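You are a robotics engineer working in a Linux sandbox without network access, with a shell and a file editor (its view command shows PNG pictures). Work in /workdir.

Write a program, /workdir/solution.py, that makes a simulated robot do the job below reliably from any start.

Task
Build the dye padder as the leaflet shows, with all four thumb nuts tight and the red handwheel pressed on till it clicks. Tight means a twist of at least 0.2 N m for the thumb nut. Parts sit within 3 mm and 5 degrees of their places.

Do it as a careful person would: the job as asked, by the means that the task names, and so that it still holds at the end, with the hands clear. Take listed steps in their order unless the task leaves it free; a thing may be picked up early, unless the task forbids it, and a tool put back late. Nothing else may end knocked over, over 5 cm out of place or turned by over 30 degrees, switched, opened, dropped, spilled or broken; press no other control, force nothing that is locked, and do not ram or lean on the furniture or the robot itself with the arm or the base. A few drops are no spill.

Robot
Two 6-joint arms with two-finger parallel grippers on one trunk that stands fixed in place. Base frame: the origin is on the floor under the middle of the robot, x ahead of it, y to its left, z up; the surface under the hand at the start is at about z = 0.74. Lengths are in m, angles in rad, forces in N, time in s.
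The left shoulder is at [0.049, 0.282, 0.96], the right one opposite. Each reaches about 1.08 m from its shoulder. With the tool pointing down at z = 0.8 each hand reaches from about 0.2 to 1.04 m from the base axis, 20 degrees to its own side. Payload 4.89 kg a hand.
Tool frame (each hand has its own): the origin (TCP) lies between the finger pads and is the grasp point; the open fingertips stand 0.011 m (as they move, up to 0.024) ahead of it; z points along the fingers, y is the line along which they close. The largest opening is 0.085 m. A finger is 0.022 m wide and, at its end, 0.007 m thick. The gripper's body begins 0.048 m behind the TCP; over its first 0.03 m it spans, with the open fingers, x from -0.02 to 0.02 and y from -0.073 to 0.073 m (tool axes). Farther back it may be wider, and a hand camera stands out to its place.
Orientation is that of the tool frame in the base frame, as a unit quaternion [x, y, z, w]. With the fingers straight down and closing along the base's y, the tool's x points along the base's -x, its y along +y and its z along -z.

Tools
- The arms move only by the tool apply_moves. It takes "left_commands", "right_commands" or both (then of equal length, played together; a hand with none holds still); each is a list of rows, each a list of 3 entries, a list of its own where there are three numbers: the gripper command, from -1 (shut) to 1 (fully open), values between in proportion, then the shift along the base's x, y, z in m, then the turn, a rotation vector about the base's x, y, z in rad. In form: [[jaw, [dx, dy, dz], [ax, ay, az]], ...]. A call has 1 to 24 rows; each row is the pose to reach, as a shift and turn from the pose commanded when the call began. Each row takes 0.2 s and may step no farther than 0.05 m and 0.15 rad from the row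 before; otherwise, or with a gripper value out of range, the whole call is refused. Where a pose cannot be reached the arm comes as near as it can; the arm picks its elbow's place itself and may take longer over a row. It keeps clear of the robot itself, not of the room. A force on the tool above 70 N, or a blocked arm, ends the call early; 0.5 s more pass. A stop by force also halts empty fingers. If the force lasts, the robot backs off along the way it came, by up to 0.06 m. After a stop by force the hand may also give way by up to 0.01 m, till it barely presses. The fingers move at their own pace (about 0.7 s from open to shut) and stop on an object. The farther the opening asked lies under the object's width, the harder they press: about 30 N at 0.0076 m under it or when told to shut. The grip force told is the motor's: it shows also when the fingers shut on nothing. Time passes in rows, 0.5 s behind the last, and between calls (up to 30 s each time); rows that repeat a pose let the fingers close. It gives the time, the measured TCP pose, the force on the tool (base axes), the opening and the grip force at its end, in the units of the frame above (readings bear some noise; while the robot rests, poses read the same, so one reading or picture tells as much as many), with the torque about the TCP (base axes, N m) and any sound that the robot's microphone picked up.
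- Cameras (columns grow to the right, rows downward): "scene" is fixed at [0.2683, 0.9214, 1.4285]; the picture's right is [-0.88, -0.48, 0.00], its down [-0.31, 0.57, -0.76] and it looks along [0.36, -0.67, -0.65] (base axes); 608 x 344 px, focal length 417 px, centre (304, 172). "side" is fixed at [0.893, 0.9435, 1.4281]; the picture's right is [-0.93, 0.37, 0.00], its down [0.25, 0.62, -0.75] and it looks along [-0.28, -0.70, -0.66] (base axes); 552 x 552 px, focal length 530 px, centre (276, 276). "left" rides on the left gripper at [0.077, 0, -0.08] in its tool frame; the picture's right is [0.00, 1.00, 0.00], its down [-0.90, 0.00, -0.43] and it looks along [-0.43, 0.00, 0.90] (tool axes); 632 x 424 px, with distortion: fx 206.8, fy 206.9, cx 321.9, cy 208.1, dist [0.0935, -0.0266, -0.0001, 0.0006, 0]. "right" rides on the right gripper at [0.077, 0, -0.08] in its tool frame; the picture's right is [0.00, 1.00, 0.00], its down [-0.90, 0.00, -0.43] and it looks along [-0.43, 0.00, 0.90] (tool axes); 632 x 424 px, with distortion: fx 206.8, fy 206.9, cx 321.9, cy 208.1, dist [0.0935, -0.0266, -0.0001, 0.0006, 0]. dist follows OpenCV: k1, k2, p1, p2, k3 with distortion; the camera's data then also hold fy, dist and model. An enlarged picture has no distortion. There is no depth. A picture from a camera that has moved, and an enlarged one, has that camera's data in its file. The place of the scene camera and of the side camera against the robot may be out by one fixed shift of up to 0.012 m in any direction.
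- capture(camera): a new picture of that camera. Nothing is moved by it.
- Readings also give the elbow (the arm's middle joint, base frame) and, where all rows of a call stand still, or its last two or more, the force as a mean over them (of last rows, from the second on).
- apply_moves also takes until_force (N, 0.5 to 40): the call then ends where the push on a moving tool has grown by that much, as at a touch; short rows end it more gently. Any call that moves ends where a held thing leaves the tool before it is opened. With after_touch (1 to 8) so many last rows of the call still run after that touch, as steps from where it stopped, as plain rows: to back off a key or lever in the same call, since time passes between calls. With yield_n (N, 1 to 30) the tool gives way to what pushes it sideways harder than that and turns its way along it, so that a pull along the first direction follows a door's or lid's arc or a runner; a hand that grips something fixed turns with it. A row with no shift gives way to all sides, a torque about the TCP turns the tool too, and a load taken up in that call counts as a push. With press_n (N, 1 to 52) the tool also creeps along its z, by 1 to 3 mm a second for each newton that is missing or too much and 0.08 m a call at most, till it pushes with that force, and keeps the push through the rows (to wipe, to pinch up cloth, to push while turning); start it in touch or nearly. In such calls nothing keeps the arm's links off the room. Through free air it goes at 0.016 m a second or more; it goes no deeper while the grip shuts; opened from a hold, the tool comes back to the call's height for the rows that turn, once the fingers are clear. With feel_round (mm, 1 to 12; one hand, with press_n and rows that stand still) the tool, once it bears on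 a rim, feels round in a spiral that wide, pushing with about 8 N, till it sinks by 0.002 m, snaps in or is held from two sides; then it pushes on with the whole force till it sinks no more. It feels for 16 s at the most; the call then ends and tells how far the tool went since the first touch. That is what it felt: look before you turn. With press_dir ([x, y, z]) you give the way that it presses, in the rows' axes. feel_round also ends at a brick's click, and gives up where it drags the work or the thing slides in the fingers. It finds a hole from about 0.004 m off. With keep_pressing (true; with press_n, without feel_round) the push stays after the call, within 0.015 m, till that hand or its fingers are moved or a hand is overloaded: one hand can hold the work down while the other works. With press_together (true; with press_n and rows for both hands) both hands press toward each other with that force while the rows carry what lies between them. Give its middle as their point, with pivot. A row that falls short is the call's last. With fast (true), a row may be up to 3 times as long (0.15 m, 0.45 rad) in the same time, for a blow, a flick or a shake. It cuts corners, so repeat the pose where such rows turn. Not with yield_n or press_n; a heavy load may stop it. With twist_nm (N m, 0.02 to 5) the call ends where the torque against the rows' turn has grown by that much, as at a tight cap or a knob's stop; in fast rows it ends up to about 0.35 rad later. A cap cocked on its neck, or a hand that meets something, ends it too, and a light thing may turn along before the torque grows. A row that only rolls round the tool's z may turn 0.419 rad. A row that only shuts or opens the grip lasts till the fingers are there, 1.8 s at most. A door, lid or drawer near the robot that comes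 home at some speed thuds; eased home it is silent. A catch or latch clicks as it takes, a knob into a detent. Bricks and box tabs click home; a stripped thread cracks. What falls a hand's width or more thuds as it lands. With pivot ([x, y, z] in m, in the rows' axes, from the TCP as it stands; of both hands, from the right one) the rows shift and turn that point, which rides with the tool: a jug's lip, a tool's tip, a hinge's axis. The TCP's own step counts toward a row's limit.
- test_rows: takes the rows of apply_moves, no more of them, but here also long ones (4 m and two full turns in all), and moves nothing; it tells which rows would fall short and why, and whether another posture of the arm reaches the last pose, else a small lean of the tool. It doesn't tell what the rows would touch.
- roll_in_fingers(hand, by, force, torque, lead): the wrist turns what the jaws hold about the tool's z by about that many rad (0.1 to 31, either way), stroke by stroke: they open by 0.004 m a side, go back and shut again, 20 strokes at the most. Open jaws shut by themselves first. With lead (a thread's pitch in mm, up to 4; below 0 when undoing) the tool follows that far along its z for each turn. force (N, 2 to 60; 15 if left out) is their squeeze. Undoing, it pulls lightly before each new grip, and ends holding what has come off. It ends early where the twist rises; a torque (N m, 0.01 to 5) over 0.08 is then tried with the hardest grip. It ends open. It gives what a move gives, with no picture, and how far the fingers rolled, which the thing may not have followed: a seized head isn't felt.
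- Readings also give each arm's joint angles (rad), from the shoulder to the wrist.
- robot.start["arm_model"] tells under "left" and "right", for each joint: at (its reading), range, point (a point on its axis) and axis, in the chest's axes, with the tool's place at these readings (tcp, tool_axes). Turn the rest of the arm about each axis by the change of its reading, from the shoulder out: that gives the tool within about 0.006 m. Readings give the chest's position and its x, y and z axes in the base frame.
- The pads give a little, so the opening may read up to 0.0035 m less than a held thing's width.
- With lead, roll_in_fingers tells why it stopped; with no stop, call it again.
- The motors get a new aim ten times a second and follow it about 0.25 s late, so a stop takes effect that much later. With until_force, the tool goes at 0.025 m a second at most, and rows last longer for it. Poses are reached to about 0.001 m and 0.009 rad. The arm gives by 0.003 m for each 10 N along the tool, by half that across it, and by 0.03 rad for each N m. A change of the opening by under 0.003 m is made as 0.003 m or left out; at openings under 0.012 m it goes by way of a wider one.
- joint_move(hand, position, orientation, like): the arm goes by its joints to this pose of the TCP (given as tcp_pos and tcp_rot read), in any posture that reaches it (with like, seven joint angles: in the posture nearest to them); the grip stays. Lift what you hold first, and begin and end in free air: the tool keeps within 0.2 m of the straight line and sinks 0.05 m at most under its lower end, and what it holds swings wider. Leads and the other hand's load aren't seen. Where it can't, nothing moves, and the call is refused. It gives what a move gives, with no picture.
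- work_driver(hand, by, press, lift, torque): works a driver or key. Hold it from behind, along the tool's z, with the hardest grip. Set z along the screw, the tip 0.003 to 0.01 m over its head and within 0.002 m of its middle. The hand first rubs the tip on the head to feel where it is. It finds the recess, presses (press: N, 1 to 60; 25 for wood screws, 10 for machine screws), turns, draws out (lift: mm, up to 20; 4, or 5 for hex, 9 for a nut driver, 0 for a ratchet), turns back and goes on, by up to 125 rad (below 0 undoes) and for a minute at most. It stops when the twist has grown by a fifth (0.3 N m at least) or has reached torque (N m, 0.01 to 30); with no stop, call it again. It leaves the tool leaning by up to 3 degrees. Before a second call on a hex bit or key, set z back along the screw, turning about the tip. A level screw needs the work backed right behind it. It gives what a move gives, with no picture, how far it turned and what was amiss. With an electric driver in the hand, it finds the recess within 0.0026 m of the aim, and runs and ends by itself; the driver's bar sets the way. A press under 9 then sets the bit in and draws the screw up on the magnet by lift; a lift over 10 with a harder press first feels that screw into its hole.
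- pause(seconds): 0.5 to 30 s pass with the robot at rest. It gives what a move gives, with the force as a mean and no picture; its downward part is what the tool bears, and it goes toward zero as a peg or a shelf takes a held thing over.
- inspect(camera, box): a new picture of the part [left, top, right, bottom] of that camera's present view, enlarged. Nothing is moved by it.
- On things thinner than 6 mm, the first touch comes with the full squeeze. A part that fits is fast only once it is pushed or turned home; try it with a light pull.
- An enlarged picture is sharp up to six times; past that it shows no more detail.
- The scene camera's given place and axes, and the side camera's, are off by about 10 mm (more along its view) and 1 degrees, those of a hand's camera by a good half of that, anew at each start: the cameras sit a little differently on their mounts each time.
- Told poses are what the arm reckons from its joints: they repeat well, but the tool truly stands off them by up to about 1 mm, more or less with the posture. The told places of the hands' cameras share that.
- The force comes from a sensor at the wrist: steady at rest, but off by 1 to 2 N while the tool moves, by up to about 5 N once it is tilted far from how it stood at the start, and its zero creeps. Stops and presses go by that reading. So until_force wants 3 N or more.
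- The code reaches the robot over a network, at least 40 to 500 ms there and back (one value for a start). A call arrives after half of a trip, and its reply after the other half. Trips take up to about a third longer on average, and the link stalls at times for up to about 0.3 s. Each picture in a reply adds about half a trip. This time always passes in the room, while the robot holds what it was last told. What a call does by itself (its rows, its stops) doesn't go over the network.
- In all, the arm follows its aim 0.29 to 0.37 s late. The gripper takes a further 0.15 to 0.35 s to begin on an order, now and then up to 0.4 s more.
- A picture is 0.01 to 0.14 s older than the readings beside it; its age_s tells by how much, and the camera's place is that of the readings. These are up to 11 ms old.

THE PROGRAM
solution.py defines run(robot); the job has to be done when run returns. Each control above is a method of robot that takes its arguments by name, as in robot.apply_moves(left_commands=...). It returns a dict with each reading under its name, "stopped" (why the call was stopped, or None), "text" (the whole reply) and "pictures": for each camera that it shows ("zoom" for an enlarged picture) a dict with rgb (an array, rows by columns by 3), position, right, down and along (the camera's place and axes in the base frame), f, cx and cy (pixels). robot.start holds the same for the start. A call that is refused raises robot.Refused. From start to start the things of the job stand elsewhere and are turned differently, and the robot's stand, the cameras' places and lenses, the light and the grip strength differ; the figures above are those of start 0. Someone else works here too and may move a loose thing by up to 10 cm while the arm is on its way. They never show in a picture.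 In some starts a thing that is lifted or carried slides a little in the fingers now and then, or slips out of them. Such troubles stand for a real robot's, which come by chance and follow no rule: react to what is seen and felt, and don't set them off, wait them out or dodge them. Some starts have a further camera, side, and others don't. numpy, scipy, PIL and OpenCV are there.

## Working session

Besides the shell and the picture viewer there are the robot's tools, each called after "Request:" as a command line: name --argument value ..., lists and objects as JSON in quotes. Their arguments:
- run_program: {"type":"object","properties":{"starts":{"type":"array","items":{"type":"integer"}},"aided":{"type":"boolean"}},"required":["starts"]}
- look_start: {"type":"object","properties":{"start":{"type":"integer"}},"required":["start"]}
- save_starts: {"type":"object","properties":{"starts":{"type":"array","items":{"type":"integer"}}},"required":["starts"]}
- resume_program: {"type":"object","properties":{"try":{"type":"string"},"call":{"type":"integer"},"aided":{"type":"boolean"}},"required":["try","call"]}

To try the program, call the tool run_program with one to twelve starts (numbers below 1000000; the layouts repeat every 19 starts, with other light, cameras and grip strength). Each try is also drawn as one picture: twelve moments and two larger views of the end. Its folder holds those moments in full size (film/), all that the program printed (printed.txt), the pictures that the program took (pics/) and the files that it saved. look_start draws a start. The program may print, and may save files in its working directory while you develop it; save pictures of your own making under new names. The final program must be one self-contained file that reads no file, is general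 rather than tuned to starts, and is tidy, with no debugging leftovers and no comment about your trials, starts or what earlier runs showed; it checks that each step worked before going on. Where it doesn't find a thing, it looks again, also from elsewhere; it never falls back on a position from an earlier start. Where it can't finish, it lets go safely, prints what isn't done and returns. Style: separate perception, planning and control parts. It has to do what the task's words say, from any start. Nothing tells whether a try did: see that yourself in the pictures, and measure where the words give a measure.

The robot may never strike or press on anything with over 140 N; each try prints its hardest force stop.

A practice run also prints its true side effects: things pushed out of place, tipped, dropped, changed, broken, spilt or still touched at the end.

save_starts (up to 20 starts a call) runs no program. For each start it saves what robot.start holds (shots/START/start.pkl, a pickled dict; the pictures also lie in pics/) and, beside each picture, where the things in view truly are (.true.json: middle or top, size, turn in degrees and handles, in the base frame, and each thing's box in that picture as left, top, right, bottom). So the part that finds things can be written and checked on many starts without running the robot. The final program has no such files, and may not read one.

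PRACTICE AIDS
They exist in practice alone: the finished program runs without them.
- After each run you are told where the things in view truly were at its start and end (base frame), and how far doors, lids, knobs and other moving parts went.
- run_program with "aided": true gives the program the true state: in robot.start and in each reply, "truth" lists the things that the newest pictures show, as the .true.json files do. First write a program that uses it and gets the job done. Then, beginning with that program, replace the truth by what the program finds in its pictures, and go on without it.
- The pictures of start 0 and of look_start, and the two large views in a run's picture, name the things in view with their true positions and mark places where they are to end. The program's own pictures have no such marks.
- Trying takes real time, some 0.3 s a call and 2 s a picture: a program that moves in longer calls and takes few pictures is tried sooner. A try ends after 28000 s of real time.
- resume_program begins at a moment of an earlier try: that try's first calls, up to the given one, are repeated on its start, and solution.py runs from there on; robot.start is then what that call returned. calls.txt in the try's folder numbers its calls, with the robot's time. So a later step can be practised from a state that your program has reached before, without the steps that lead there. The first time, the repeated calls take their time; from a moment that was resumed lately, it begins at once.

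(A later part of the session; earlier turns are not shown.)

```bash
cd /workdir; cat src/60_job.py
```

```text
# ---------------------------------------------------------------------------------------------
# The job
# ---------------------------------------------------------------------------------------------

# Views of the bare table for finding a camera's mount: offset of the spot looked at, yaw, distance, slant.
MOUNT_VIEWS = [((0, 0.06), 0, 0.32, 0.43), ((0, -0.06), 0, 0.32, 0.43), ((0.03, 0), 0, 0.29, 0), ((0, 0.05), 1.2, 0.3, 0),
               ((0, -0.03), 1.5, 0.27, 0.7), ((0, 0), 0, 0.3, 0.85), ((0, 0.04), -1.4, 0.27, 0.5), ((0, -0.05), -1.4, 0.3, 0)]
SURVEY_ROWS = [(0.37, 0.0), (0.56, 0.0), (0.68, 0.3)]
SURVEY_SPANS = {1: np.linspace(0.8, 0.2, 7), -1: np.linspace(-0.4, 0.1, 6)}
VIEW_OFFSETS = np.array([(0, 0, 0), (0.03, 0.04, -0.03), (0.01, -0.04, 0.01)])
TWISTS = (0.022, -0.022, 0)
SHORT_OF_HOME = {NUT: 0.0125, WHEEL: 0.008}
SOFT_GRIP = 1.9 * MM


class Builder:
    """Looks at the table and builds the padder, step by step as the leaflet shows."""

    def __init__(self, robot):
        self.scene, self.side = Scene(), 1
        self.hands = {side: Hand(robot, name) for name, side in SIDES.items()}
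        self.mishaps = (Trouble, robot.Refused, ValueError)

    # Moving about

    def travel(self, hand, goal):
        hand.move(*plan_travel(self.scene, hand.side, hand.tool, goal, hand.opening, hand.held))

    def park(self, hand):
        rest = tool_pose((0.32, 0.62 * hand.side, 1.08), 0.5 * hand.side)
        if np.linalg.norm(difference(hand.tool, rest)) > 0.02:
            self.travel(hand, rest)

    def use(self, side):
        """The hand on that side, with the other one out of its way."""
        self.park(self.hands[-side])
        self.side = side
        return self.hands[side]

    # Looking

    def calibrate(self, hand, offset):
        middle, pictures = np.array([0.44, 0.08 + 0.3 * hand.side, TABLE_Z]) + offset * [1, 1, 0], []
        for (ahead, aside), yaw, distance, slant in MOUNT_VIEWS:
            tool = tool_pose((0, 0, 0), hand.side * yaw) @ pose(axes=rot(slant * EY))
            camera = tool @ CAMERA_MOUNT
            hand.move(shifted(tool, middle + [ahead, hand.side * aside, 0] - distance * camera[:3, 2] - camera[:3, 3]))
            pictures.append(hand.inspect((166, 50, 476, 258)))
        hand.white = np.median([np.median(picture.rgb, axis=(0, 1)) for picture in pictures], axis=0)
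        hand.mount = find_mount(pictures, middle)

    def survey(self, offset):
        """Looks over the whole table, from places that are shifted by offset."""
        rows = []
        for side, span in SURVEY_SPANS.items():
            hand = self.use(side)
            hand.release(FULL_OPENING)
            for row, (x, lean) in enumerate(SURVEY_ROWS):
                tool = tool_pose(offset, 0, -lean * EY)
                tools = [shifted(tool, [x, y, 1.14] - tool[:3, :3] @ CAMERA_MOUNT[:3, 3]) for y in span]
                rows.append(self.tour(hand, tools[::-1] if row % 2 else tools, lambda: hand.inspect((148, 0, 496, 232))))
        self.scene.read(rows)

    def tour(self, hand, tools, take_picture):
        """Pictures from those of the tool poses that the arm gets to."""
        pictures = []
        for tool in tools:
            with contextlib.suppress(OutOfReach):
                self.travel(hand, tool)
                pictures.append(take_picture())
        return pictures

    def look_closely(self, hand, thing):
        if not hand.held:
            hand.release(FULL_OPENING)
        return self.tour(hand, plan_views(self.scene, hand.side, thing, hand.held), lambda: hand.look(thing.hull(), 0.015))

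    def locate(self, hand, part):
        """Brings a loose part's pose up to date."""
        found = refind(part, self.look_closely(hand, part), self.scene.things(part))
        if not found:
            self.scene.loose.remove(part)
            raise Trouble(f"the {part.kind.name} is no longer where it was seen")
        part.pose, part.score = found.pose, found.score

    def locate_base(self, hand, pictures, reaches=(6, 3, 1.5, 1)):
        """Brings the base's pose up to date. Tells whether the pictures show it well enough for that."""
        carried = [Thing(hand.held.kind, picture.tool @ hand.held.pose) for picture in pictures if hand.held]
        found = refit_base(self.scene, pictures, carried, reaches)
        if found:
            self.scene.base.pose = found.pose
        return bool(found)

    def seek_base(self, hand):
        if not self.locate_base(hand, self.look_closely(hand, self.scene.base), (16, 10, 6, 3, 1.5, 1)):
            raise Trouble("the base is no longer where it was seen")

    def locate_held(self, hand):
        """Brings the pose of the part in the fingers up to date; it may have slid or turned there."""
        part = hand.carried()
        found = refit_held(part, hand.look(part.hull(), 0.008))
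        if found.score < 0.7:
            found = max(found, search_held(part, hand.look(part.hull(), 0.025)), key=lambda thing: thing.score)
        if found.score < GOOD_SCORE:
            raise Trouble(f"the {found.kind.name} does not sit in the fingers as it should")
        hand.held.pose = inverse(hand.tool) @ found.pose

    # Handling

    def draw_base(self):
        """Draws the base by a post to where both hands reach all of it."""
        for _ in range(5):
            pull = plan_pull(self.scene)
            if not pull:
                return
            hand = self.use(pull[0])
            self.seek_base(hand)
            side, tools = plan_pull(self.scene) or pull
            hand = self.use(side)
            hand.set_jaws(0.024)
            self.travel(hand, drawn_back(tools[0], 0.07))
            if hand.feel(tools[0], 4 * MM):
                hand.move(drawn_back(hand.tool, 0.05))
                raise Trouble("the fingers met something on their way to a post")
            hand.set_jaws(0)
            grip = inverse(self.scene.base.pose) @ tools[0]
            try:
                hand.follow(tools[1:])
            finally:
                self.scene.base.pose = tools[np.argmin([np.linalg.norm(difference(T, hand.tool)) for T in tools])] @ inverse(grip)
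                hand.set_jaws(0.024)
                hand.move(drawn_back(hand.tool, 0.07))
            self.seek_base(hand)

    def pick(self, hand, part, transfer):
        grasp = transfer.grasp
        hand.set_jaws(grasp.opening)
        self.travel(hand, drawn_back(transfer.pick, 0.04))
        if hand.feel(transfer.pick, 3 * MM):
            hand.move(drawn_back(transfer.pick, 0.04))
            raise Trouble(f"the fingers met something on their way to the {part.kind.name}")
        hand.set_jaws(grasp.width - SOFT_GRIP if part.kind is BUFFER else 0)
        if abs(hand.opening - grasp.width + MM) > 3 * MM:
            hand.set_jaws(grasp.opening)
            hand.move(drawn_back(transfer.pick, 0.04))
            raise Trouble(f"the fingers did not close on the {part.kind.name}")
        self.scene.loose.remove(part)
        hand.held = Thing(part.kind, inverse(grasp.tool))
        hand.move(shifted(hand.tool, 0.04 * EZ), step=0.01)

    def let_go(self, hand, way):
        hand.release(max(hand.opening + 2 * SLACK, 0.014))
        hand.move(shifted(hand.tool, way), step=0.02)

    def set_down(self, hand, goal):
        """Lays the part in the hand on the table, and returns it."""
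        self.travel(hand, shifted(goal, 0.04 * EZ) @ inverse(hand.held.pose))
        with contextlib.suppress(Trouble):
            self.locate_held(hand)
        tool = goal @ inverse(hand.held.pose)
        hand.move(shifted(tool, 0.04 * EZ))
        hand.feel(shifted(tool, 6 * MM * EZ), 4 * MM) or hand.feel(shifted(tool, -2 * MM * EZ), 1.5 * MM, 4)
        part = Thing(hand.held.kind, goal)
        self.let_go(hand, 0.04 * EZ)
        self.scene.loose.append(part)
        return part

    def align(self, hand, seat, goal):
        """Holds the part at the start of its way in; goal is in the base's frame."""
        def start(farther):
            way = entry(self.scene, seat)
            return shifted(self.scene.base.pose @ goal, way + farther * unit(way)) @ inverse(hand.held.pose)

        self.travel(hand, start(0.01))
        self.locate_held(hand)
        if not self.locate_base(hand, [hand.look(self.scene.base.hull(), 0.012)]):
            self.seek_base(hand)
            self.travel(hand, start(0.01))
            self.locate_held(hand)
        for _ in range(3):
            if not can_insert(self.scene, hand.side, hand.held, hand.opening, seat, self.scene.base.pose @ goal):
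                raise Trouble(f"the {hand.held.kind.name} has slid too far in the fingers")
            step = difference(hand.tool, start(0.01))
            if np.linalg.norm(step[:3]) < 4 * MM and np.linalg.norm(step[3:]) < 0.06:
                break
            hand.move(start(0.01))
            self.locate_held(hand)
        hand.move(start(4 * MM))
        hand.tool = hand.reading
        hand.move(start(0))

    def slide(self, hand, goal, way, home):
        """Slides the part in along way, feeling round where it catches. Tells whether it came within home of goal."""
        out, twists, start = unit(way), list(TWISTS), hand.carried().pose

        def left():
            return (hand.carried().position - goal[:3, 3]) @ out

        for _ in range(10):
            for end, step in ((np.linalg.norm(way) - 0.011, 1.5), (home + 5 * MM, 4.5), (home - 6 * MM, 1.5)):
                if end < left() and hand.feel(shifted(hand.tool, (end - left()) * out), step * MM, 6):
                    break
            if left() < home + 0.012:
                self.locate_held(hand)
            if left() < home:
                return True
            before, caught = left(), hand.tool
            hand.feel_round(-out, 2.5 * MM)
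            if left() > before - 2 * MM:
                if not twists:
                    break
                turned = nudged(start, np.r_[0, 0, 0, twists.pop(0) * out])
                hand.move(shifted(caught, 2 * MM * out))
                hand.move(shifted(turned, (left() - np.linalg.norm(way)) * out) @ inverse(hand.held.pose))
        return False

    def insert(self, hand, seat, goal):
        goal = inverse(self.scene.base.pose) @ goal
        for _ in range(2):
            self.align(hand, seat, goal)
            start = hand.tool
            way, home = entry(self.scene, seat), SHORT_OF_HOME.get(seat.kind, 2 * MM)
            if self.slide(hand, self.scene.base.pose @ goal, way, home) and (seat.kind is not WHEEL or self.press(hand)):
                return
            hand.feel(shifted(hand.tool, (start - hand.tool)[:3, 3] + 0.01 * unit(way)), 4 * MM, 25)
        raise Trouble(f"the {seat.kind.name} does not go home")

    def fetch(self, part, seat):
        """Picks up a part in a grasp that suits its seat, after laying it otherwise if need be."""
        for _ in range(4):
            spans = {side: Arm(side, tool_pose(part.position)).span for side in self.hands}
            side = min(spans, key=lambda side: spans[side] - 0.15 * (side == self.side))
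            hand = self.use(side)
            self.locate(hand, part)
            transfer = plan_mounting(self.scene, side, part, seat)
            if transfer:
                self.pick(hand, part, transfer)
                return hand, transfer.goal
            transfer = plan_turning(self.scene, side, part, seat)
            if not transfer:
                break
            self.pick(hand, part, transfer)
            part = self.set_down(hand, transfer.goal)
        raise Trouble(f"the {seat.kind.name} can't be gripped")

    def tighten(self, hand):
        """Starts the nut on its thread, turning it about its own axis; then grips it squarely and screws it down."""
        nut, grip = hand.carried().position, hand.tool
        stroke = Arm(hand.side, grip).roll + 2.6
        hand.follow([pose(nut - turn / (2 * np.pi) * PITCH * EZ, rot(-turn * EZ)) @ shifted(grip, -nut)
                     for turn in np.linspace(0, stroke, int(stroke / 0.135) + 2)[1:]], twist_nm=NUT_TORQUE / 2)
        hand.release(hand.opening + 2 * SLACK)
        hand.tool = hand.reading
        hand.move(tool_pose((*nut[:2], hand.tool[2, 3]), lean_and_yaw(hand.tool)[1]))
        if not any(hand.screw(31) for _ in range(6)):
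            raise Trouble("the thumb nut does not get tight")

    def press(self, hand):
        """Pushes the handwheel along its shaft in short steps. Tells whether it clicked."""
        for _ in range(14):
            hand.play([shifted(hand.tool, -1.5 * MM * self.scene.base.pose[:3, 0])])
            if "snap" in hand.heard or "click" in hand.heard:
                return True
        return False

    def mount(self, seat):
        """Puts a part in its seat and looks whether it sits there; one that sits amiss is taken up again."""
        parts = [part for part in self.scene.loose if part.kind is seat.kind]
        if not parts:
            raise Trouble(f"no {seat.kind.name} is to be seen")
        part = max(parts, key=lambda part: part.score)
        for limit in (3 * MM,) if seat.kind in (NUT, WHEEL) else (2.2 * MM, 3 * MM):
            hand, goal = self.fetch(part, seat)
            hand.heard = ""
            self.insert(hand, seat, goal)
            if seat.kind is NUT:
                self.tighten(hand)
            self.let_go(hand, entry(self.scene, seat))
            part, place = find_seated(self.scene, seat, self.look_closely(hand, self.scene.seated(seat)))
            if part.score < GOOD_SCORE:
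                break
            distance, angle = part.misfit(place)
            if distance < limit and angle < np.radians(5):
                self.scene.filled.append(seat)
                return
            self.scene.loose.append(part)
        raise Trouble(f"the {seat.kind.name} does not sit in its place")

    def empty_hands(self):
        for hand in self.hands.values():
            if hand.held:
                goal = plan_laying_down(self.scene, hand.side, hand.held, hand.opening, LEAFLET[len(self.scene.filled)])
                if goal is None:
                    raise Trouble(f"there is no place to lay the {hand.held.kind.name} down")
                self.set_down(hand, goal)

    def work(self, offset):
        """Looks at everything anew and does the steps of the leaflet that are left."""
        self.empty_hands()
        for side, hand in self.hands.items():
            if hand.mount is CAMERA_MOUNT:
                self.calibrate(self.use(side), offset)
        self.survey(offset)
        self.draw_base()
        for seat in LEAFLET[len(self.scene.filled):]:
            self.mount(seat)

    def withdraw(self):
        with contextlib.suppress(*self.mishaps):
            self.empty_hands()
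        for hand in self.hands.values():
            with contextlib.suppress(*self.mishaps):
                self.park(hand)

    def build(self):
        """Works till all is done or one step has failed too often. Returns the seats that are still empty."""
        setbacks = []
        while len(setbacks) < 16 and setbacks.count(len(self.scene.filled)) < 5:
            try:
                self.work(VIEW_OFFSETS[len(setbacks) % len(VIEW_OFFSETS)])
                break
            except self.mishaps as mishap:
                print(f"Setback: {mishap}.")
                setbacks.append(len(self.scene.filled))
        self.withdraw()
        return LEAFLET[len(self.scene.filled):]


def run(robot):
    left_over = Builder(robot).build()
    if left_over:
        print("Not done:", ", ".join(seat.kind.name for seat in left_over))
    else:
        print("The padder is built.")
```

```bash
cd /workdir; cat src/00_head.py src/10_geometry.py src/15_shapes.py src/18_things.py src/20_robot.py src/25_parts.py
```

```text
"""Builds the dye padder of the leaflet with a two-armed robot.

Parts of this file: geometry, models of the things, perception, planning, control, the job.
Lengths are in m, angles in rad, forces in N. A pose is a 4 x 4 matrix in the robot's base frame.
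"""
import contextlib
import functools
import itertools
from typing import NamedTuple

import cv2
import numpy as np
from scipy import fft, ndimage
from scipy.optimize import least_squares
from scipy.spatial.transform import Rotation

MM = 0.001
TABLE_Z = 0.74
EX, EY, EZ = np.eye(3)


class Trouble(Exception):
    """A step did not work out."""


class OutOfReach(Trouble):
    """The arm does not get to a pose."""


# ---------------------------------------------------------------------------------------------
# Geometry
# ---------------------------------------------------------------------------------------------

DOWN = np.diag([-1.0, 1.0, -1.0])


def unit(v):
    v = np.asarray(v, float)
    return v / np.maximum(np.linalg.norm(v, axis=-1, keepdims=True), 1e-12)


def dot(a, b):
    return np.sum(a * b, axis=-1)


def wrap(angle):
    return (angle + np.pi) % (2 * np.pi) - np.pi


def rot(vector):
    return cv2.Rodrigues(np.asarray(vector, float))[0]


def rotvec(matrix):
    return Rotation.from_matrix(matrix[:3, :3]).as_rotvec()


def pose(position=(0, 0, 0), axes=None):
    T = np.eye(4)
    T[:3, 3] = position
    if axes is not None:
        T[:3, :3] = axes
    return T


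def inverse(T):
    return pose(-T[:3, :3].T @ T[:3, 3], T[:3, :3].T)


def apply(T, points):
    return np.asarray(points, float) @ T[:3, :3].T + T[:3, 3]


def shifted(T, shift):
    return pose(T[:3, 3] + shift, T[:3, :3])


def nudged(T, step):
    """T shifted by step[:3] and turned about its own origin by step[3:], both in the base's axes."""
    return pose(T[:3, 3] + step[:3], rot(step[3:]) @ T[:3, :3])


def difference(A, B):
    """The step that nudges A to B."""
    return np.r_[B[:3, 3] - A[:3, 3], rotvec(B[:3, :3] @ A[:3, :3].T)]


def angle_between(a, b):
    return np.arctan2(np.linalg.norm(np.cross(a, b)), np.dot(a, b))


def turn_onto(a, b):
    """The rotation vector of the shortest turn from direction a to direction b."""
    axis = np.cross(a, b)
    if np.linalg.norm(axis) < 1e-9 and np.dot(a, b) < 0:
        axis = np.cross(a, EX if abs(a[0]) < 0.9 else EY)
    return unit(axis) * angle_between(a, b)


def heading(v):
    return np.arctan2(v[1], v[0])


def level(angle):
    return np.array([np.cos(angle), np.sin(angle), 0.0])


def tool_pose(position, yaw=0.0, lean=(0, 0, 0)):
    """The tool pointing down, turned by yaw and then leant by a rotation vector."""
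    return pose(position, rot(lean) @ rot(yaw * EZ) @ DOWN)


def lean_and_yaw(T):
    lean = turn_onto(-EZ, T[:3, 2])
    return lean, heading(rot(-lean) @ -T[:3, 0])




def box(x, y, z):
    """A box between the given bounds, in mm."""
    bounds = np.sort([x, y, z], axis=1) * MM
    return np.r_[bounds.mean(1), np.ptp(bounds, axis=1) / 2, 0]


def rod(radius, z, x=0, y=0):
    """A cylinder along z between the given heights, in mm."""
    return np.r_[np.array([x, y, np.mean(z), radius, radius, np.ptp(z) / 2]) * MM, 1]


class Solids:
    """A union of boxes and cylinders that lie along the axes of one frame."""

    def __init__(self, solids):
        solids = np.reshape(solids, (-1, 7))
        self.centres, self.halves, self.round = solids[:, :3], solids[:, 3:6], solids[:, 6] > 0

    def distance(self, points):
        nearest = np.full(points.shape[:-1], np.inf)
        for centre, half, is_round in zip(self.centres, self.halves, self.round):
            x, y, z = (np.abs(points[..., k] - centre[k]) for k in range(3))
            out = [np.hypot(x, y) - half[0], z - half[2]] if is_round else [x - half[0], y - half[1], z - half[2]]
            inside = np.minimum(np.max(out, axis=0), 0)
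            nearest = np.minimum(nearest, np.sqrt(sum(np.maximum(d, 0) ** 2 for d in out)) + inside)
        return nearest

    def hides(self, points, eye, grow):
        """Which points cannot be seen from eye when all solids are grown by that much."""
        start, way, half = points[:, None] - self.centres, (eye - points)[:, None] + 1e-9, self.halves + grow
        first, second = (-half - start) / way, (half - start) / way
        enter, leave = np.minimum(first, second).max(-1), np.maximum(first, second).min(-1)
        a, b = (way[..., :2] ** 2).sum(-1), (start * way)[..., :2].sum(-1)
        root = np.sqrt(np.maximum(b * b - a * ((start[..., :2] ** 2).sum(-1) - half[:, 0] ** 2), 0))
        enter = np.where(self.round, np.maximum(enter, (-b - root) / a), enter)
        leave = np.where(self.round, np.minimum(leave, (-b + root) / a), leave)
        return np.any((leave > enter) & (leave > 0) & (enter < 1), axis=1)

    def edges(self, spacing):
        """Points on all edges, each with the normals of the two faces that meet there."""
        rows = []
        for centre, half, is_round in zip(self.centres, self.halves, self.round):
            if is_round:
                for angle in np.linspace(0, 2 * np.pi, max(12, int(2 * np.pi * half[0] / spacing)), endpoint=False):
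                    rows += [(centre + half * (level(angle) + end), level(angle), end) for end in (EZ, -EZ)]
                continue
            for (along, a, b), i, j in itertools.product(((EX, EY, EZ), (EY, EZ, EX), (EZ, EX, EY)), (-1, 1), (-1, 1)):
                rows += [(centre + half * (t * along + i * a + j * b), i * a, j * b)
                         for t in spread(2 * half @ along, spacing)]
        return np.reshape(rows, (-1, 3, 3))


def spread(length, spacing):
    """Evenly spread places between -1 and 1, about spacing apart on that length."""
    count = max(1, round(length / spacing))
    return (2 * np.arange(count) + 1) / count - 1


class Shape(Solids):
    """Solids with holes, and the lines by which they show in a picture. Bare solids lack the thing's colour."""

    def __init__(self, solids, holes=(), spacing=3, chamfer=0.0, bare=()):
        super().__init__([*solids, *bare])
        self.holes, self.bare, self.chamfer = Solids(holes), Solids(bare), chamfer * MM
        low, high = (self.centres - self.halves).min(0), (self.centres + self.halves).max(0)
        self.middle, self.half = (low + high) / 2, (high - low) / 2
        self.corners = np.array(list(itertools.product(*zip(low, high))))
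        self.radius = np.linalg.norm(self.corners, axis=1).max()
        edges = np.concatenate([self.edges(spacing * MM), self.holes.edges(spacing * MM) * [[1], [-1], [1]]])
        filled = sum(self.contains(edges[:, 0] + 0.2 * MM * (i * edges[:, 1] + j * edges[:, 2])).astype(int)
                     for i in (-1, 1) for j in (-1, 1))
        self.hull = edges[filled == 1, 0]
        self.lines, self.convex = edges[filled % 2 == 1], filled[filled % 2 == 1] == 1
        self.cores = np.reshape([(*(centre + t * half[2] * EZ), half[0])
                                 for centre, half in zip(self.centres[self.round], self.halves[self.round])
                                 for t in spread(2 * half[2], spacing * MM)], (-1, 4))

    def contains(self, points):
        return (self.distance(points) < 0) & (self.holes.distance(points) > 0)

    def is_coloured(self, points):
        return self.bare.distance(points) > MM

    def outline(self, eye):
        """The edge points seen from eye, the ways across the edges, and which of them part the thing from behind."""
        points, first, second = self.lines.transpose(1, 0, 2)
        sight = unit(eye - points)
        along = np.cross(first, second)
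        across = unit(np.cross(along, sight))
        across *= np.where(dot(across, first + second) < 0, -1, 1)[:, None]
        facing = np.stack([dot(first, sight), dot(second, sight)])
        border = self.convex & (facing.min(0) < 0)
        bulge = border * np.abs(dot(across, first - second))
        points = points + (self.convex * self.chamfer / 2)[:, None] * (bulge[:, None] * across - first - second)
        usable = (facing.max(0) > 0.1) & (np.abs(dot(along, sight)) < 0.95)
        rows = [(points[usable], across[usable], border[usable])]

        towards = (eye - self.cores[:, :3]) * [1, 1, 0]
        share = np.minimum(self.cores[:, 3] / (np.linalg.norm(towards, axis=1) + 1e-9), 1)[:, None]
        usable = np.abs(unit(eye - self.cores[:, :3])[:, 2]) < 0.97
        for side in (-1, 1):
            across = share * unit(towards) + side * np.sqrt(1 - share ** 2) * np.cross(EZ, unit(towards))
            rows.append(((self.cores[:, :3] + self.cores[:, 3:] * across)[usable], across[usable], usable[usable]))
        points, across, border = (np.concatenate(column) for column in zip(*rows))
        seen = ~self.hides(points, eye, -0.2 * MM - self.chamfer)
        return points[seen], across[seen], border[seen]


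FREE = np.array([0.05, 0.05, 0.05, 1, 1, 1])
FLAT = np.array([0.05, 0.05, 0.0003, 0.001, 0.001, 1])
IN_HAND = np.array([0.01, 0.001, 0.01, 0.03, 0.5, 0.03])
HELD_FAST = np.array([0.0002, 0.0005, 0.0002, 0.01, 0.01, 0.01])
PINNED = np.array([0.05, 0.05, 1e-5, 1e-4, 1e-4, 1])


class Kind:
    """One sort of thing.

    rests are the ways it can lie, alike the axes of half turns that leave it the same, and pinches its pairs of
    faces for the fingers, each as a box between them and the axis across it. A round thing's axis is its z.
    """

    def __init__(self, name, shape, rests=(), colour=None, alike=(), is_round=False, pinches=(), leeway=FREE):
        self.name, self.shape, self.rests, self.colour, self.is_round = name, shape, rests, colour, is_round
        self.pinches, self.leeway = pinches, leeway
        self.alike = [np.eye(4)] + [pose(axes=rot(np.pi * axis)) for axis in alike]


class Thing:
    """A thing at a pose.

    A fit adds how well it matched the pictures, in all and across its weakest way, and which part of it was seen.
    """

    def __init__(self, kind, place):
        self.kind, self.pose, self.score, self.weakest, self.seen = kind, place, 0.0, 0.0, 0.0

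    @property
    def position(self):
        return self.pose[:3, 3]

    def middle(self):
        return apply(self.pose, self.kind.shape.middle)

    def hull(self):
        return apply(self.pose, self.kind.shape.hull)

    def is_near(self, point, distance):
        return np.linalg.norm(point - self.position) < distance + self.kind.shape.radius

    def distance(self, points):
        return self.kind.shape.distance(apply(inverse(self.pose), points))

    def gap(self, other, enough):
        """The distance between two things, up to enough; below zero where they overlap."""
        if other.is_near(self.position, self.kind.shape.radius + enough):
            for a, b in ((self, other), (other, self)):
                points = apply(inverse(a.pose) @ b.pose, b.kind.shape.hull)
                near = points[np.all(np.abs(points - a.kind.shape.middle) < a.kind.shape.half + enough, axis=1)]
                if len(near):
                    enough = min(enough, a.kind.shape.distance(near).min())
        return enough

    def misfit(self, place):
        """How far and by what angle the thing is off a pose, counting poses that look the same as one."""
        angles = [angle_between(T[:3, 2], place[:3, 2]) if self.kind.is_round
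                  else np.linalg.norm(difference(T, place)[3:]) for T in self.pose @ self.kind.alike]
        return np.linalg.norm(self.position - place[:3, 3]), min(angles)


# ---------------------------------------------------------------------------------------------
# Models: the robot
# ---------------------------------------------------------------------------------------------

SIDES = {"left": 1, "right": -1}
FULL_OPENING = 0.0853
CAMERA_MOUNT = pose([0.077, 0, -0.08], np.array([[0, 1, 0], [-0.9026, 0, -0.4305], [-0.4305, 0, 0.9026]]).T)


def tip_ahead(opening):
    """How far the fingertips stand ahead of the TCP."""
    return np.sqrt(0.0575 ** 2 - (0.037 - (FULL_OPENING - opening) / 2) ** 2) - 0.033


def finger_solids(opening):
    """The boxes that make up both fingers and their links, in the tool's frame."""
    half, tip = opening / 2 / MM, tip_ahead(opening) / MM
    solids = [((-11, 11), (half, half + 7), (tip - 38, tip)), ((-11, 11), (half + 6, half + 13), (tip - 42, tip - 7)),
              ((-15, 15), (half + 1, half + 14), (tip - 52, tip - 38))]
    for width, start, end in ((19.5, (half + 7.5, tip - 45), (13, -77)), (13, (half + 12, tip - 47), (half + 25, tip - 51)),
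                              (13, (half + 25, tip - 51), (55 + half / 5, -64 - half / 2))):
        solids += [((-width, width), (y - 6, y + 6), (z - 6, z + 6)) for y, z in np.linspace(start, end, 4)]
    return [box(x, np.multiply(side, y), z) for x, y, z in solids for side in (-1, 1)]


@functools.cache
def gripper_kind(millimetres, whole):
    body = [box((-20, 20), (-24, 24), (-84, -48)), box((-20, 20), (-50, 50), (-102, -70)), rod(40, (-200, -100)),
            box((-55, 0), (-18, 18), (-121, -84)), box((20, 70), (-14, 14), (-126, -98)),
            box((62, 101), (-14, 14), (-117, -83))]
    return Kind("gripper", Shape(finger_solids(millimetres * MM) + (body if whole else []), spacing=6))


def gripper(tool, opening, whole=True):
    """The gripper with its camera, or its fingers alone, as a thing."""
    return Thing(gripper_kind(round(opening / MM), whole), tool)


def arm_root(side):
    return np.array([0.06, 0.42 * side, 0.96])


class Arm:
    """How an arm stands, elbow up, with its tool at a pose."""

    def __init__(self, side, tool):
        root, wrist = arm_root(side), tool[:3, 3] - 0.242 * tool[:3, 2]
        radius = np.linalg.norm((wrist - root)[:2])
        self.heading = heading(wrist - root) + side * np.arcsin(min(1.0, 0.134 / radius))
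        left = level(self.heading + np.pi / 2)
        outward = np.cross(tool[:3, 2], left)
        knuckle = wrist - 0.1 * unit(outward)
        self.span = np.hypot((knuckle - root) @ level(self.heading), knuckle[2] - root[2])
        self.roll = np.arctan2(np.cross(outward, tool[:3, 0]) @ tool[:3, 2], -outward @ tool[:3, 0])
        self.joints = np.array([wrist, knuckle, knuckle + 0.13 * side * left])
        ahead = min(wrist[0] - 0.06 * (side * wrist[1] < 0), tool[0, 3])
        self.reaches = (0.22 < self.span < 0.81 and abs(self.roll) < 2.9 and np.linalg.norm(outward) > 0.4
                        and radius > 0.22 and ahead > 0.2)


# ---------------------------------------------------------------------------------------------
# Models: the padder's parts
# ---------------------------------------------------------------------------------------------

UPRIGHT, ON_SIDE, ON_END, UPSIDE_DOWN = np.eye(3), rot(np.pi / 2 * EY), rot(np.pi / 2 * EX), rot(np.pi * EY)
POST_X, POST_GAP, ROLLER_Y, POST_TOP, PLATE = 85, 28, 17.5, 140, 12
POSTS = [(x, ROLLER_Y + y) for x in (-POST_X, POST_X) for y in (-POST_GAP, POST_GAP)]
TROUGH_Y, SEAT_Y = -6.5, -29.7
PITCH = 1.25 * MM


def block_kind(name, colour, height, notch_below, notch_above):
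    top, side = height / 2, (-9.9, 9.9)
    shape = Shape([box(side, (-39.85, -5.5), (-top, top)), box(side, (5.5, 39.85), (-top, top)),
                   box(side, (-6, 6), (5.1 * notch_below - top, top - 5.1 * notch_above))],
                  [rod(4.6, (-top, top), y=y) for y in (-POST_GAP, POST_GAP)], chamfer=0.5)
    even = notch_below == notch_above
    return Kind(name, shape, [UPRIGHT, ON_SIDE, ON_END] + [UPSIDE_DOWN] * (not even), colour, [EZ] + [EX, EY] * even,
                pinches=[(box((-10, 10), (-40, 40), (-top, top)), axis) for axis in range(3)])


def round_kind(name, colour, shape, rests, even, radius, length, leeway=FREE):
    """A round thing that is gripped across a part of that radius and length."""
    pinch = box((-radius / 3, radius / 3), (-radius, radius), (-length / 2, length / 2))
    return Kind(name, shape, rests, colour, [EX] * even, True, [(pinch, 1)], leeway)


def roller_kind(colour, long_end):
    shape = Shape([rod(20, (-64, 64))], spacing=4, chamfer=0.3, bare=[rod(8, (-74, 74)), rod(5, (-97, long_end))])
    return round_kind(f"{colour} roller", colour, shape, [ON_SIDE], long_end == 97, 20, 128)


BASE = Kind("base", Shape(
    [box((-103, 103), (-77.5, 77.5), (0, PLATE))]
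    + [box((-50, 50), y, (PLATE, PLATE + 3)) for y in ((53, 58), (-71, -66))]
    + [box((side * 75, side * 80), (-58, -35), (PLATE, PLATE + 3)) for side in (-1, 1)]
    + [rod(4, (PLATE, POST_TOP), x, y) for x, y in POSTS], spacing=6), [UPRIGHT], leeway=FLAT)
TRAY_PLATE = box((-135, 135), (-140, 140), (0, 8))
TRAY = Kind("tray", Shape([TRAY_PLATE], spacing=12), [UPRIGHT], alike=[EZ], leeway=FLAT)
PEG_TRAY = Kind("peg tray", Shape(
    [TRAY_PLATE, rod(4, (8, 18), -90, -100)] + [rod(3, (8, 18), -90, y) for y in (-30, 20, 70, 120)]
    + [rod(3, (8, 16), -15, y) for y in (-105, -35, 35, 105)], spacing=12), leeway=FLAT)
SADDLE_TRAY = Kind("saddle tray", Shape(
    [TRAY_PLATE] + [box((x - 13, x + 13), (y - 4, y + 4), (8, 25)) for x in (-110, -42) for y in (-85, 85)]
    + [box((x - 4, x + 4), (y - 2.5, y + 2.5), (8, 15)) for x in (20, 110) for y in (-99, -81)], spacing=6), leeway=FLAT)
TROUGH = Kind("trough", Shape(
    [box((-66, 66), (-51, 51), (-12, -10)), box((-73, 73), (-58, 58), (-10.2, -7))]
    + [solid for side in (-1, 1) for solid in (
        box((-73, 73), (side * 55.2, side * 58), (-7, 12)), box((side * 70.2, side * 73), (-58, 58), (-7, 12)),
        box((side * 58, side * 70.2), (SEAT_Y - 10.5, SEAT_Y - 6.6), (-7, 9)),
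        box((side * 58, side * 70.2), (SEAT_Y + 6.6, SEAT_Y + 10.5), (-7, 9)),
        box((side * 58, side * 70.2), (SEAT_Y - 6.6, SEAT_Y + 6.6), (-7, -2)))], spacing=6), [UPRIGHT], "yellow",
    pinches=[(box((-40, 40), (side * 55, side * 58), (-7, 12)), 1) for side in (-1, 1)])
BAR = round_kind("dip bar", None, Shape([rod(6, (-67.7, 67.7))], spacing=4), [ON_SIDE], True, 6, 100, PINNED)
BOTTOM_BLOCK = block_kind("bottom block", "black", 36, False, True)
DOUBLE_BLOCK = block_kind("double block", "blue", 40, True, True)
CAP_BLOCK = block_kind("cap block", "green", 18, True, False)
BLACK_ROLLER = roller_kind("black", 118)
ORANGE_ROLLER = roller_kind("orange", 97)
BUFFER = round_kind("spring buffer", "yellow", Shape([rod(9, (-10, 10))], [rod(5.3, (-10, 10))], 2, 0.5),
                    [UPRIGHT, ON_SIDE], True, 9, 20)
NUT = round_kind("thumb nut", "yellow", Shape([rod(12.7, (-4.7, 5)), rod(8.3, (-9, -4.7))], [rod(5, (-9, 5))], 2, 0.5),
                 [UPRIGHT, ON_SIDE, UPSIDE_DOWN, rot(0.8 * EY)], False, 12.8, 10)
WHEEL = round_kind("handwheel", "red", Shape([rod(27.5, (-5.3, 6)), rod(11.5, (-20, -5.3))], [rod(5.2, (-20, -6))], 3, 1.0),
                   [UPRIGHT, ON_SIDE, UPSIDE_DOWN, rot(0.68 * EY)], False, 27.5, 12)


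class Seat(NamedTuple):
    """A part's place in the finished padder, in the frame of its base."""
    kind: Kind
    pose: np.ndarray


def seats(kind, spots, height, axes=UPRIGHT):
    return [Seat(kind, pose(np.array([x, y, height]) * MM, axes)) for x, y in spots]


BEARINGS = [(-POST_X, ROLLER_Y), (POST_X, ROLLER_Y)]
LEAFLET = (seats(TROUGH, [(0, TROUGH_Y)], 24) + seats(BAR, [(0, TROUGH_Y + SEAT_Y)], 28, ON_SIDE)
           + seats(BOTTOM_BLOCK, BEARINGS, 30) + seats(BLACK_ROLLER, [(0, ROLLER_Y)], 48, ON_SIDE)
           + seats(DOUBLE_BLOCK, BEARINGS, 68) + seats(ORANGE_ROLLER, [(0, ROLLER_Y)], 88, ON_SIDE)
           + seats(CAP_BLOCK, BEARINGS, 97) + seats(BUFFER, POSTS, 116) + seats(NUT, POSTS, 135)
           + seats(WHEEL, [(125, ROLLER_Y)], 48, ON_SIDE))
PARTS = list(dict.fromkeys(seat.kind for seat in LEAFLET))
```

```bash
cd /workdir; cat src/39_scene.py src/40_paths.py src/42_grasps.py
```

```text
def refind(thing, pictures, screens):
    """A part near where it was last seen, also if it lies in another way there; None if it is gone."""
    kind = thing.kind
    fits = [fit(way, pictures, screens, leeway=kind.leeway) for way in both_ways(thing)]
    best = max(fits + hunt(kind, spots_round(thing, 0.02), pictures, screens), key=lambda found: found.score)
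    best = fit(best, pictures, screens, (2, 1), kind.leeway)
    return best if best.score > GOOD_SCORE and best.seen > 0.35 else None


def refit_base(scene, pictures, screens, reaches=(6, 3, 1.5, 1)):
    """The base near where it was last seen, or None if the pictures do not show it there."""
    found = fit(scene.base, pictures, scene.things(scene.base) + screens, reaches, FLAT)
    return found if found.score > 0.62 and found.seen > 0.15 else None


def find_seated(scene, seat, pictures):
    """The part that was put in a seat, and the pose in which it ought to be there."""
    base = refit_base(scene, pictures, [scene.seated(seat)]) or scene.base
    place = base.pose @ seat.pose
    fits = [fit(way, pictures, scene.things(), (6, 3, 1.5, 1)) for way in both_ways(Thing(seat.kind, place))]
    return max(fits, key=lambda found: found.score), place


def refit_held(part, picture):
    """A part in the fingers; it is taken to have stayed as it was unless the picture speaks against that."""
    stayed, slid = (fit(part, [picture], (), (4, 2, 1), leeway, picture.tool[:3, :3]) for leeway in (HELD_FAST, IN_HAND))
    return stayed if stayed.score > slid.score - 0.05 else slid


def search_held(part, picture):
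    """A part that has slid or turned far in the fingers."""
    tool = picture.tool
    moves = itertools.product((-0.008, 0, 0.008), (-0.008, 0, 0.008, 0.016), (-0.3, 0, 0.3))
    guesses = [Thing(part.kind, tool @ pose((x, 0, z), rot(turn * EY)) @ inverse(tool) @ part.pose) for x, z, turn in moves]
    return max((fit(guess, [picture], (), (6, 3, 1.5, 1), IN_HAND, tool[:3, :3]) for guess in guesses),
               key=lambda thing: thing.score)


def tray_on(plate, pictures):
    """The tray whose pegs or saddles show on that plate."""
    return max((fit(way, best_views(pictures, plate.position, 8), (), (1.5,), FLAT / 30)
                for kind in (PEG_TRAY, SADDLE_TRAY) for way in both_ways(Thing(kind, plate.pose))),
               key=lambda tray: tray.score)


def highest_around(heights, radius):
    size = 2 * round(radius / MAP_CELL) + 1
    return cv2.dilate(heights, cv2.getStructuringElement(cv2.MORPH_ELLIPSE, (size, size)))


class Scene:
    """What is known of the table and the things on it. ground holds the heights of all that has no model."""

    def __init__(self):
        self.table = np.ones(MAP_SHAPE, bool)
        self.ground = self.high_ground = np.full(MAP_SHAPE, TABLE_Z)
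        self.base, self.trays, self.loose, self.filled = None, [], [], []

    def seated(self, seat):
        return Thing(seat.kind, self.base.pose @ seat.pose)

    def padder(self):
        return [self.base] + [self.seated(seat) for seat in self.filled] if self.base else []

    def things(self, without=None):
        return [thing for thing in self.padder() + self.trays + self.loose if thing is not without]

    def read(self, rows):
        """Finds everything anew in rows of pictures that were taken side by side."""
        pictures = [picture for row in rows for picture in row]
        heights = height_map([pair for row in rows for pair in zip(row, row[1:])])
        leaflet = find_leaflet(heights)
        self.table = table_top(heights)
        region = self.table & (leaflet == 0)
        bases = find_plates(BASE, PLATE * MM, pictures, region, [])
        if not bases:
            raise Trouble("the base is not to be seen")
        self.base = bases[0]
        plates = find_plates(TRAY, 8 * MM, pictures, region, self.padder())[:2]
        self.trays = [tray_on(plate, pictures) for plate in plates]
        wanted = {seat.kind for seat in LEAFLET[len(self.filled):]}
        self.loose = find_parts(wanted, pictures, region, self.padder() + plates)
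        rest = np.where(footprint(self.things(), 12 * MM), 0, heights).astype(np.float32)
        rest = ndimage.grey_opening(np.where(rest > TABLE_Z + 7 * MM, rest, TABLE_Z), 3)
        self.ground = np.maximum(highest_around(rest, 3 * MM), highest_around(leaflet, 10 * MM))
        self.high_ground = highest_around(self.ground, 0.05)

    def gaps(self, body, enough, without=None):
        """The distances, up to enough, from a moving body to the ground and to each thing."""
        points = body.hull()
        yield (points[:, 2] - self.ground[map_cells(points)]).min()
        for thing in self.things(without):
            yield body.gap(thing, enough)

    def suits(self, arm):
        """Whether an arm reaches its pose with its wrist clear of everything."""
        low = arm.joints[arm.joints[:, 2] < TABLE_Z + (POST_TOP + 70) * MM]
        return (arm.reaches and np.all(arm.joints[:, 2] > self.high_ground[map_cells(arm.joints)] + 0.07)
                and (not len(low) or all(thing.distance(low).min() > 0.07 for thing in self.things())))

    def room(self, things):
        """For each map cell: how far it is from those things, from what has no model and from the table's edge."""
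        free = self.table & (self.ground < TABLE_Z + 4 * MM) & ~footprint(things)
        return cv2.distanceTransform(free.astype(np.uint8), cv2.DIST_L2, 5) * MAP_CELL


# ---------------------------------------------------------------------------------------------
# Planning: paths and views
# ---------------------------------------------------------------------------------------------

TRAVEL_MARGIN = 0.018


def drawn_back(tool, distance):
    return shifted(tool, -distance * tool[:3, 2])


def between(side, start, goal, step, turn=0.135):
    """Tool poses on the straight way to the goal; the wrist rolls the way round that its range allows."""
    ends = []
    for tool in (start, goal):
        arm, (lean, yaw) = Arm(side, tool), lean_and_yaw(tool)
        ends.append(np.r_[tool[:3, 3], lean, arm.heading + arm.roll + wrap(yaw - arm.heading - arm.roll)])
    way = ends[1] - ends[0]
    count = int(max(np.linalg.norm(way[:3]) / step, (np.linalg.norm(way[3:6]) + abs(way[6])) / turn)) + 1
    return [tool_pose(row[:3], row[6], row[3:6]) for row in np.linspace(*ends, count + 1)[1:]]


def tool_gaps(scene, tool, opening, held, enough):
    """The distances from the gripper and from what it holds to everything else."""
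    yield from scene.gaps(gripper(tool, opening), enough)
    if held:
        yield from scene.gaps(Thing(held.kind, tool @ held.pose), enough)


def plan_travel(scene, side, start, goal, opening, held):
    """Corners of a clear path: straight if that will do, else over the things and, if need be, nearer the robot."""
    def gaps(tool):
        return tool_gaps(scene, tool, opening, held, TRAVEL_MARGIN)

    def is_clear(first, second, margin):
        return all(scene.suits(Arm(side, tool)) and all(gap >= margin for gap in gaps(tool))
                   for tool in between(side, first, second, 0.02))

    def over(end, height, margin):
        inward = unit((arm_root(side) - end[:3, 3]) * [1, 1, 0])
        for shift, lean in ((0, 0), (0.05, 0), (0.12, 0), (0, 0.3), (0.05, 0.3), (0.12, 0.3)):
            top = nudged(end, np.r_[max(height - end[2, 3], 0) * EZ + shift * inward, lean * np.cross(EZ, inward)])
            if is_clear(end, top, margin):
                return top
        return None

    if is_clear(start, goal, TRAVEL_MARGIN - 3 * MM):
        return [goal]
    margins = [min(gaps(end)) - 2 * MM for end in (start, goal)]
    for margin in (TRAVEL_MARGIN - 3 * MM, max(min(margins), 3 * MM)):
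        for height in np.arange(max(start[2, 3], goal[2, 3]), 1.15, 0.03):
            corners = [over(end, height, min(least, margin)) for end, least in zip((start, goal), margins)]
            if all(corner is not None for corner in corners) and is_clear(*corners, margin):
                return corners + [goal]
    raise OutOfReach("there is no clear way for the arm")


def plan_views(scene, side, thing, held=None):
    """Up to three tool poses from which the hand's camera sees a thing from near by and from different sides."""
    middle, best = thing.middle(), []
    distance = 0.15 + 0.8 * np.linalg.norm(thing.kind.shape.half)
    for farther, turn, lean in itertools.product((0, 0.04, 0.1), (0, 0.5, -0.5, 1, -1), (0, 0.35)):
        yaw = Arm(side, tool_pose(middle)).heading + turn
        axes = tool_pose((0, 0, 0), yaw, -lean * level(yaw + np.pi / 2))[:3, :3]
        tools = [pose(middle - axes @ ((distance + farther) * unit(sight) + CAMERA_MOUNT[:3, 3]), axes)
                 for sight in ((-0.1, -0.45, 1), (-0.5, 0, 1), (-0.1, 0.45, 1))]
        tools = [tool for tool in tools if scene.suits(Arm(side, tool))
                 and min(tool_gaps(scene, tool, FULL_OPENING, held, TRAVEL_MARGIN)) >= TRAVEL_MARGIN]
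        best = max(best, tools, key=len)
        if len(best) == 3:
            break
    return best


# ---------------------------------------------------------------------------------------------
# Planning: grasps
# ---------------------------------------------------------------------------------------------

SLACK, TIGHT, STEEPEST_LEAN = 4 * MM, 1 * MM, np.radians(62)


class Grasp(NamedTuple):
    """The tool's pose in a part's frame, and the part's width there."""
    tool: np.ndarray
    width: float
    cost: float

    @property
    def opening(self):
        return min(max(self.width + 2 * SLACK, 0.014), FULL_OPENING)


class Transfer(NamedTuple):
    """How a hand takes a part and the pose in which it sets it down."""
    cost: float
    side: int
    grasp: Grasp
    pick: np.ndarray
    goal: np.ndarray


@functools.cache
def grasps_of(kind):
    """All grasps of a kind; those cost least whose pads bear widely, deeply and near the part's middle."""
    grasps = []
    for face, axis in kind.pinches:
        centre, half, closing = face[:3], face[3:6], np.eye(3)[axis]
        spots = half * list(itertools.product(*[[0] if k == axis else spread(2 * half[k], MM) for k in range(3)]))
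        for angle in np.arange(24) * np.pi / 12:
            approach = rot(angle * closing) @ np.roll(closing, 1)
            across = np.cross(closing, approach)
            for offset in (0, -0.012, 0.012) if (spots @ across).max() > 0.025 else (0,):
                under = spots[np.abs(spots @ across - offset) < 9 * MM]
                depths = under @ approach - (under @ approach).min()
                for bite in np.array([6, 8, 10, 13, 17, 22, 28]) * MM:
                    bearing = under[depths < bite - 2 * MM]
                    cost = (2 * MM / np.sqrt(bearing.var(0).sum()) + 2 * MM / bite + 10 * abs(offset)
                            + 5 * np.linalg.norm(bearing.mean(0)))
                    tcp = centre + offset * across + ((under @ approach).min() + bite - tip_ahead(2 * half[axis])) * approach
                    grasps += [Grasp(pose(tcp, np.c_[way * across, way * closing, approach]), 2 * half[axis], cost)
                               for way in ((1,) if kind.is_round else (1, -1))]
                    if bite > depths.max() + 9 * MM:
                        break
    return grasps


def same_poses(kind, place):
    """The poses in which a part looks as it does in that one."""
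    poses = place @ kind.alike
    if not kind.is_round:
        return poses
    return np.array([T @ pose(axes=rot((heading(T[2]) + step * np.pi / 12) * EZ)) for T in poses for step in range(24)])


def hold_cost(scene, side, tool, grasp, way, without, tight=TIGHT):
    """The cost of holding a part at a tool pose and of moving it along way from there; infinite if it can't be done."""
    arms = [Arm(side, end) for end in (tool, drawn_back(tool, 0.04), shifted(tool, way))]
    if not all(scene.suits(arm) and arm.span < 0.795 for arm in arms):
        return np.inf
    least = SLACK
    bodies = ([(gripper(drawn_back(tool, back), grasp.opening), None) for back in (0, 0.012, 0.04)]
              + [(gripper(shifted(tool, up * unit(way)), grasp.width), without) for up in (0, 0.012, 0.03)])
    for gap in (gap for body, other in bodies for gap in scene.gaps(body, SLACK, other)):
        if gap < tight:
            return np.inf
        least = min(least, gap)
    return 100 * (SLACK - least) + 0.03 * abs(arms[0].roll) + 3 * max(arms[2].span - 0.72, 0)


def plan_transfer(scene, side, part, goals, way, steepest=STEEPEST_LEAN):
    """The cheapest way for one hand to bring a part to one of the goal poses, coming from along way; or None."""
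    grasps = grasps_of(part.kind)
    approaches = np.array([grasp.tool[:3, 2] for grasp in grasps])
    ends = [(same_poses(part.kind, part.pose), 0.04 * EZ, part), (np.array(goals), way, None)]
    leans = [np.arccos(np.clip(-approaches @ poses[:, 2, :3].T, -1, 1)) for poses, *_ in ends]
    leans = [np.where(leans[0] < STEEPEST_LEAN, 0.6 * leans[0], np.inf), np.where(leans[1] < steepest, leans[1], np.inf)]
    bounds = leans[0].min(1) + leans[1].min(1) + [grasp.cost for grasp in grasps]
    best = Transfer(np.inf, side, None, None, None)
    for n in np.argsort(bounds):
        if bounds[n] >= best.cost:
            break
        total, chosen = bounds[n], []
        for (poses, leaving, without), lean in zip(ends, leans):
            extra, place = best.cost - total, None
            for k in np.argsort(lean[n], kind="stable"):
                if lean[n, k] == np.inf or lean[n, k] - lean[n].min() >= extra:
                    break
                cost = lean[n, k] - lean[n].min() + hold_cost(scene, side, poses[k] @ grasps[n].tool, grasps[n], leaving, without)
                if cost < extra:
                    extra, place = cost, poses[k]
            if place is None:
                break
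            total, chosen = total + extra, chosen + [place]
        else:
            best = Transfer(total, side, grasps[n], chosen[0] @ grasps[n].tool, chosen[1])
    return best if best.grasp else None


def entry(scene, seat):
    """The shift from a seat to where its part is clear of the posts, or of the shaft."""
    if seat.kind is WHEEL:
        return 0.024 * scene.base.pose[:3, 0]
    return (TABLE_Z + (POST_TOP + 6) * MM - scene.seated(seat).hull()[:, 2].min()) * EZ


def plan_mounting(scene, side, part, seat):
    """A transfer of a part to its seat. A nut is held square, so that the wrist can turn it."""
    goals = same_poses(part.kind, scene.seated(seat).pose)
    return plan_transfer(scene, side, part, goals, entry(scene, seat), 0.05 if part.kind is NUT else STEEPEST_LEAN)


def can_insert(scene, side, held, width, seat, goal):
    """Whether a part can be brought to the goal in its seat as it now lies in the fingers."""
    grasp = Grasp(inverse(held.pose), width, 0)
    return hold_cost(scene, side, goal @ grasp.tool, grasp, entry(scene, seat), None, -MM) < np.inf


def resting_places(scene, part, seat):
    """Poses for a part on a free spot that both hands reach, for each way it can lie; those most like its seat first."""
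    reach = np.max([np.linalg.norm(MAP_POINTS[..., :2] - arm_root(side)[:2], axis=-1) for side in (-1, 1)], axis=0)
    room = np.minimum(scene.room(scene.things(part)), scene.room(scene.padder()) - 0.02)
    worth = np.minimum(room, 0.1) - np.maximum(reach - 0.8, 0) - np.maximum(0.34 - MAP_POINTS[..., 0], 0) - 0.02 * reach
    spot, kind = MAP_POINTS[np.unravel_index(worth.argmax(), MAP_SHAPE)], part.kind
    ups = same_poses(kind, seat.pose)[:, 2, :3]
    for rest in sorted(kind.rests, key=lambda rest: -(ups @ rest[2]).max()):
        place = spot - (kind.shape.hull @ rest[2]).min() * EZ
        yaws = [0] if kind.is_round and abs(rest[2, 2]) > 0.99 else np.arange(12) * np.pi / 6
        yield [T for yaw in yaws for T in same_poses(kind, pose(place, rot(yaw * EZ) @ rest))[::2 if kind.is_round else 1]]


def plan_turning(scene, side, part, seat):
    """A transfer to a free spot, where the part lies as nearly as can be as it will in its seat; or None."""
    transfers = (plan_transfer(scene, side, part, goals, 0.04 * EZ) for goals in resting_places(scene, part, seat))
    return next((transfer for transfer in transfers if transfer), None)


def plan_laying_down(scene, side, held, width, seat):
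    """A pose on a free spot for a part that is in the hand already; or None."""
    grasp = Grasp(inverse(held.pose), width, 0)
    for goals in resting_places(scene, held, seat):
        for goal in sorted(goals, key=lambda goal: (goal @ grasp.tool)[2, 2]):
            if hold_cost(scene, side, goal @ grasp.tool, grasp, 0.04 * EZ, None) < np.inf:
                return goal
    return None
```

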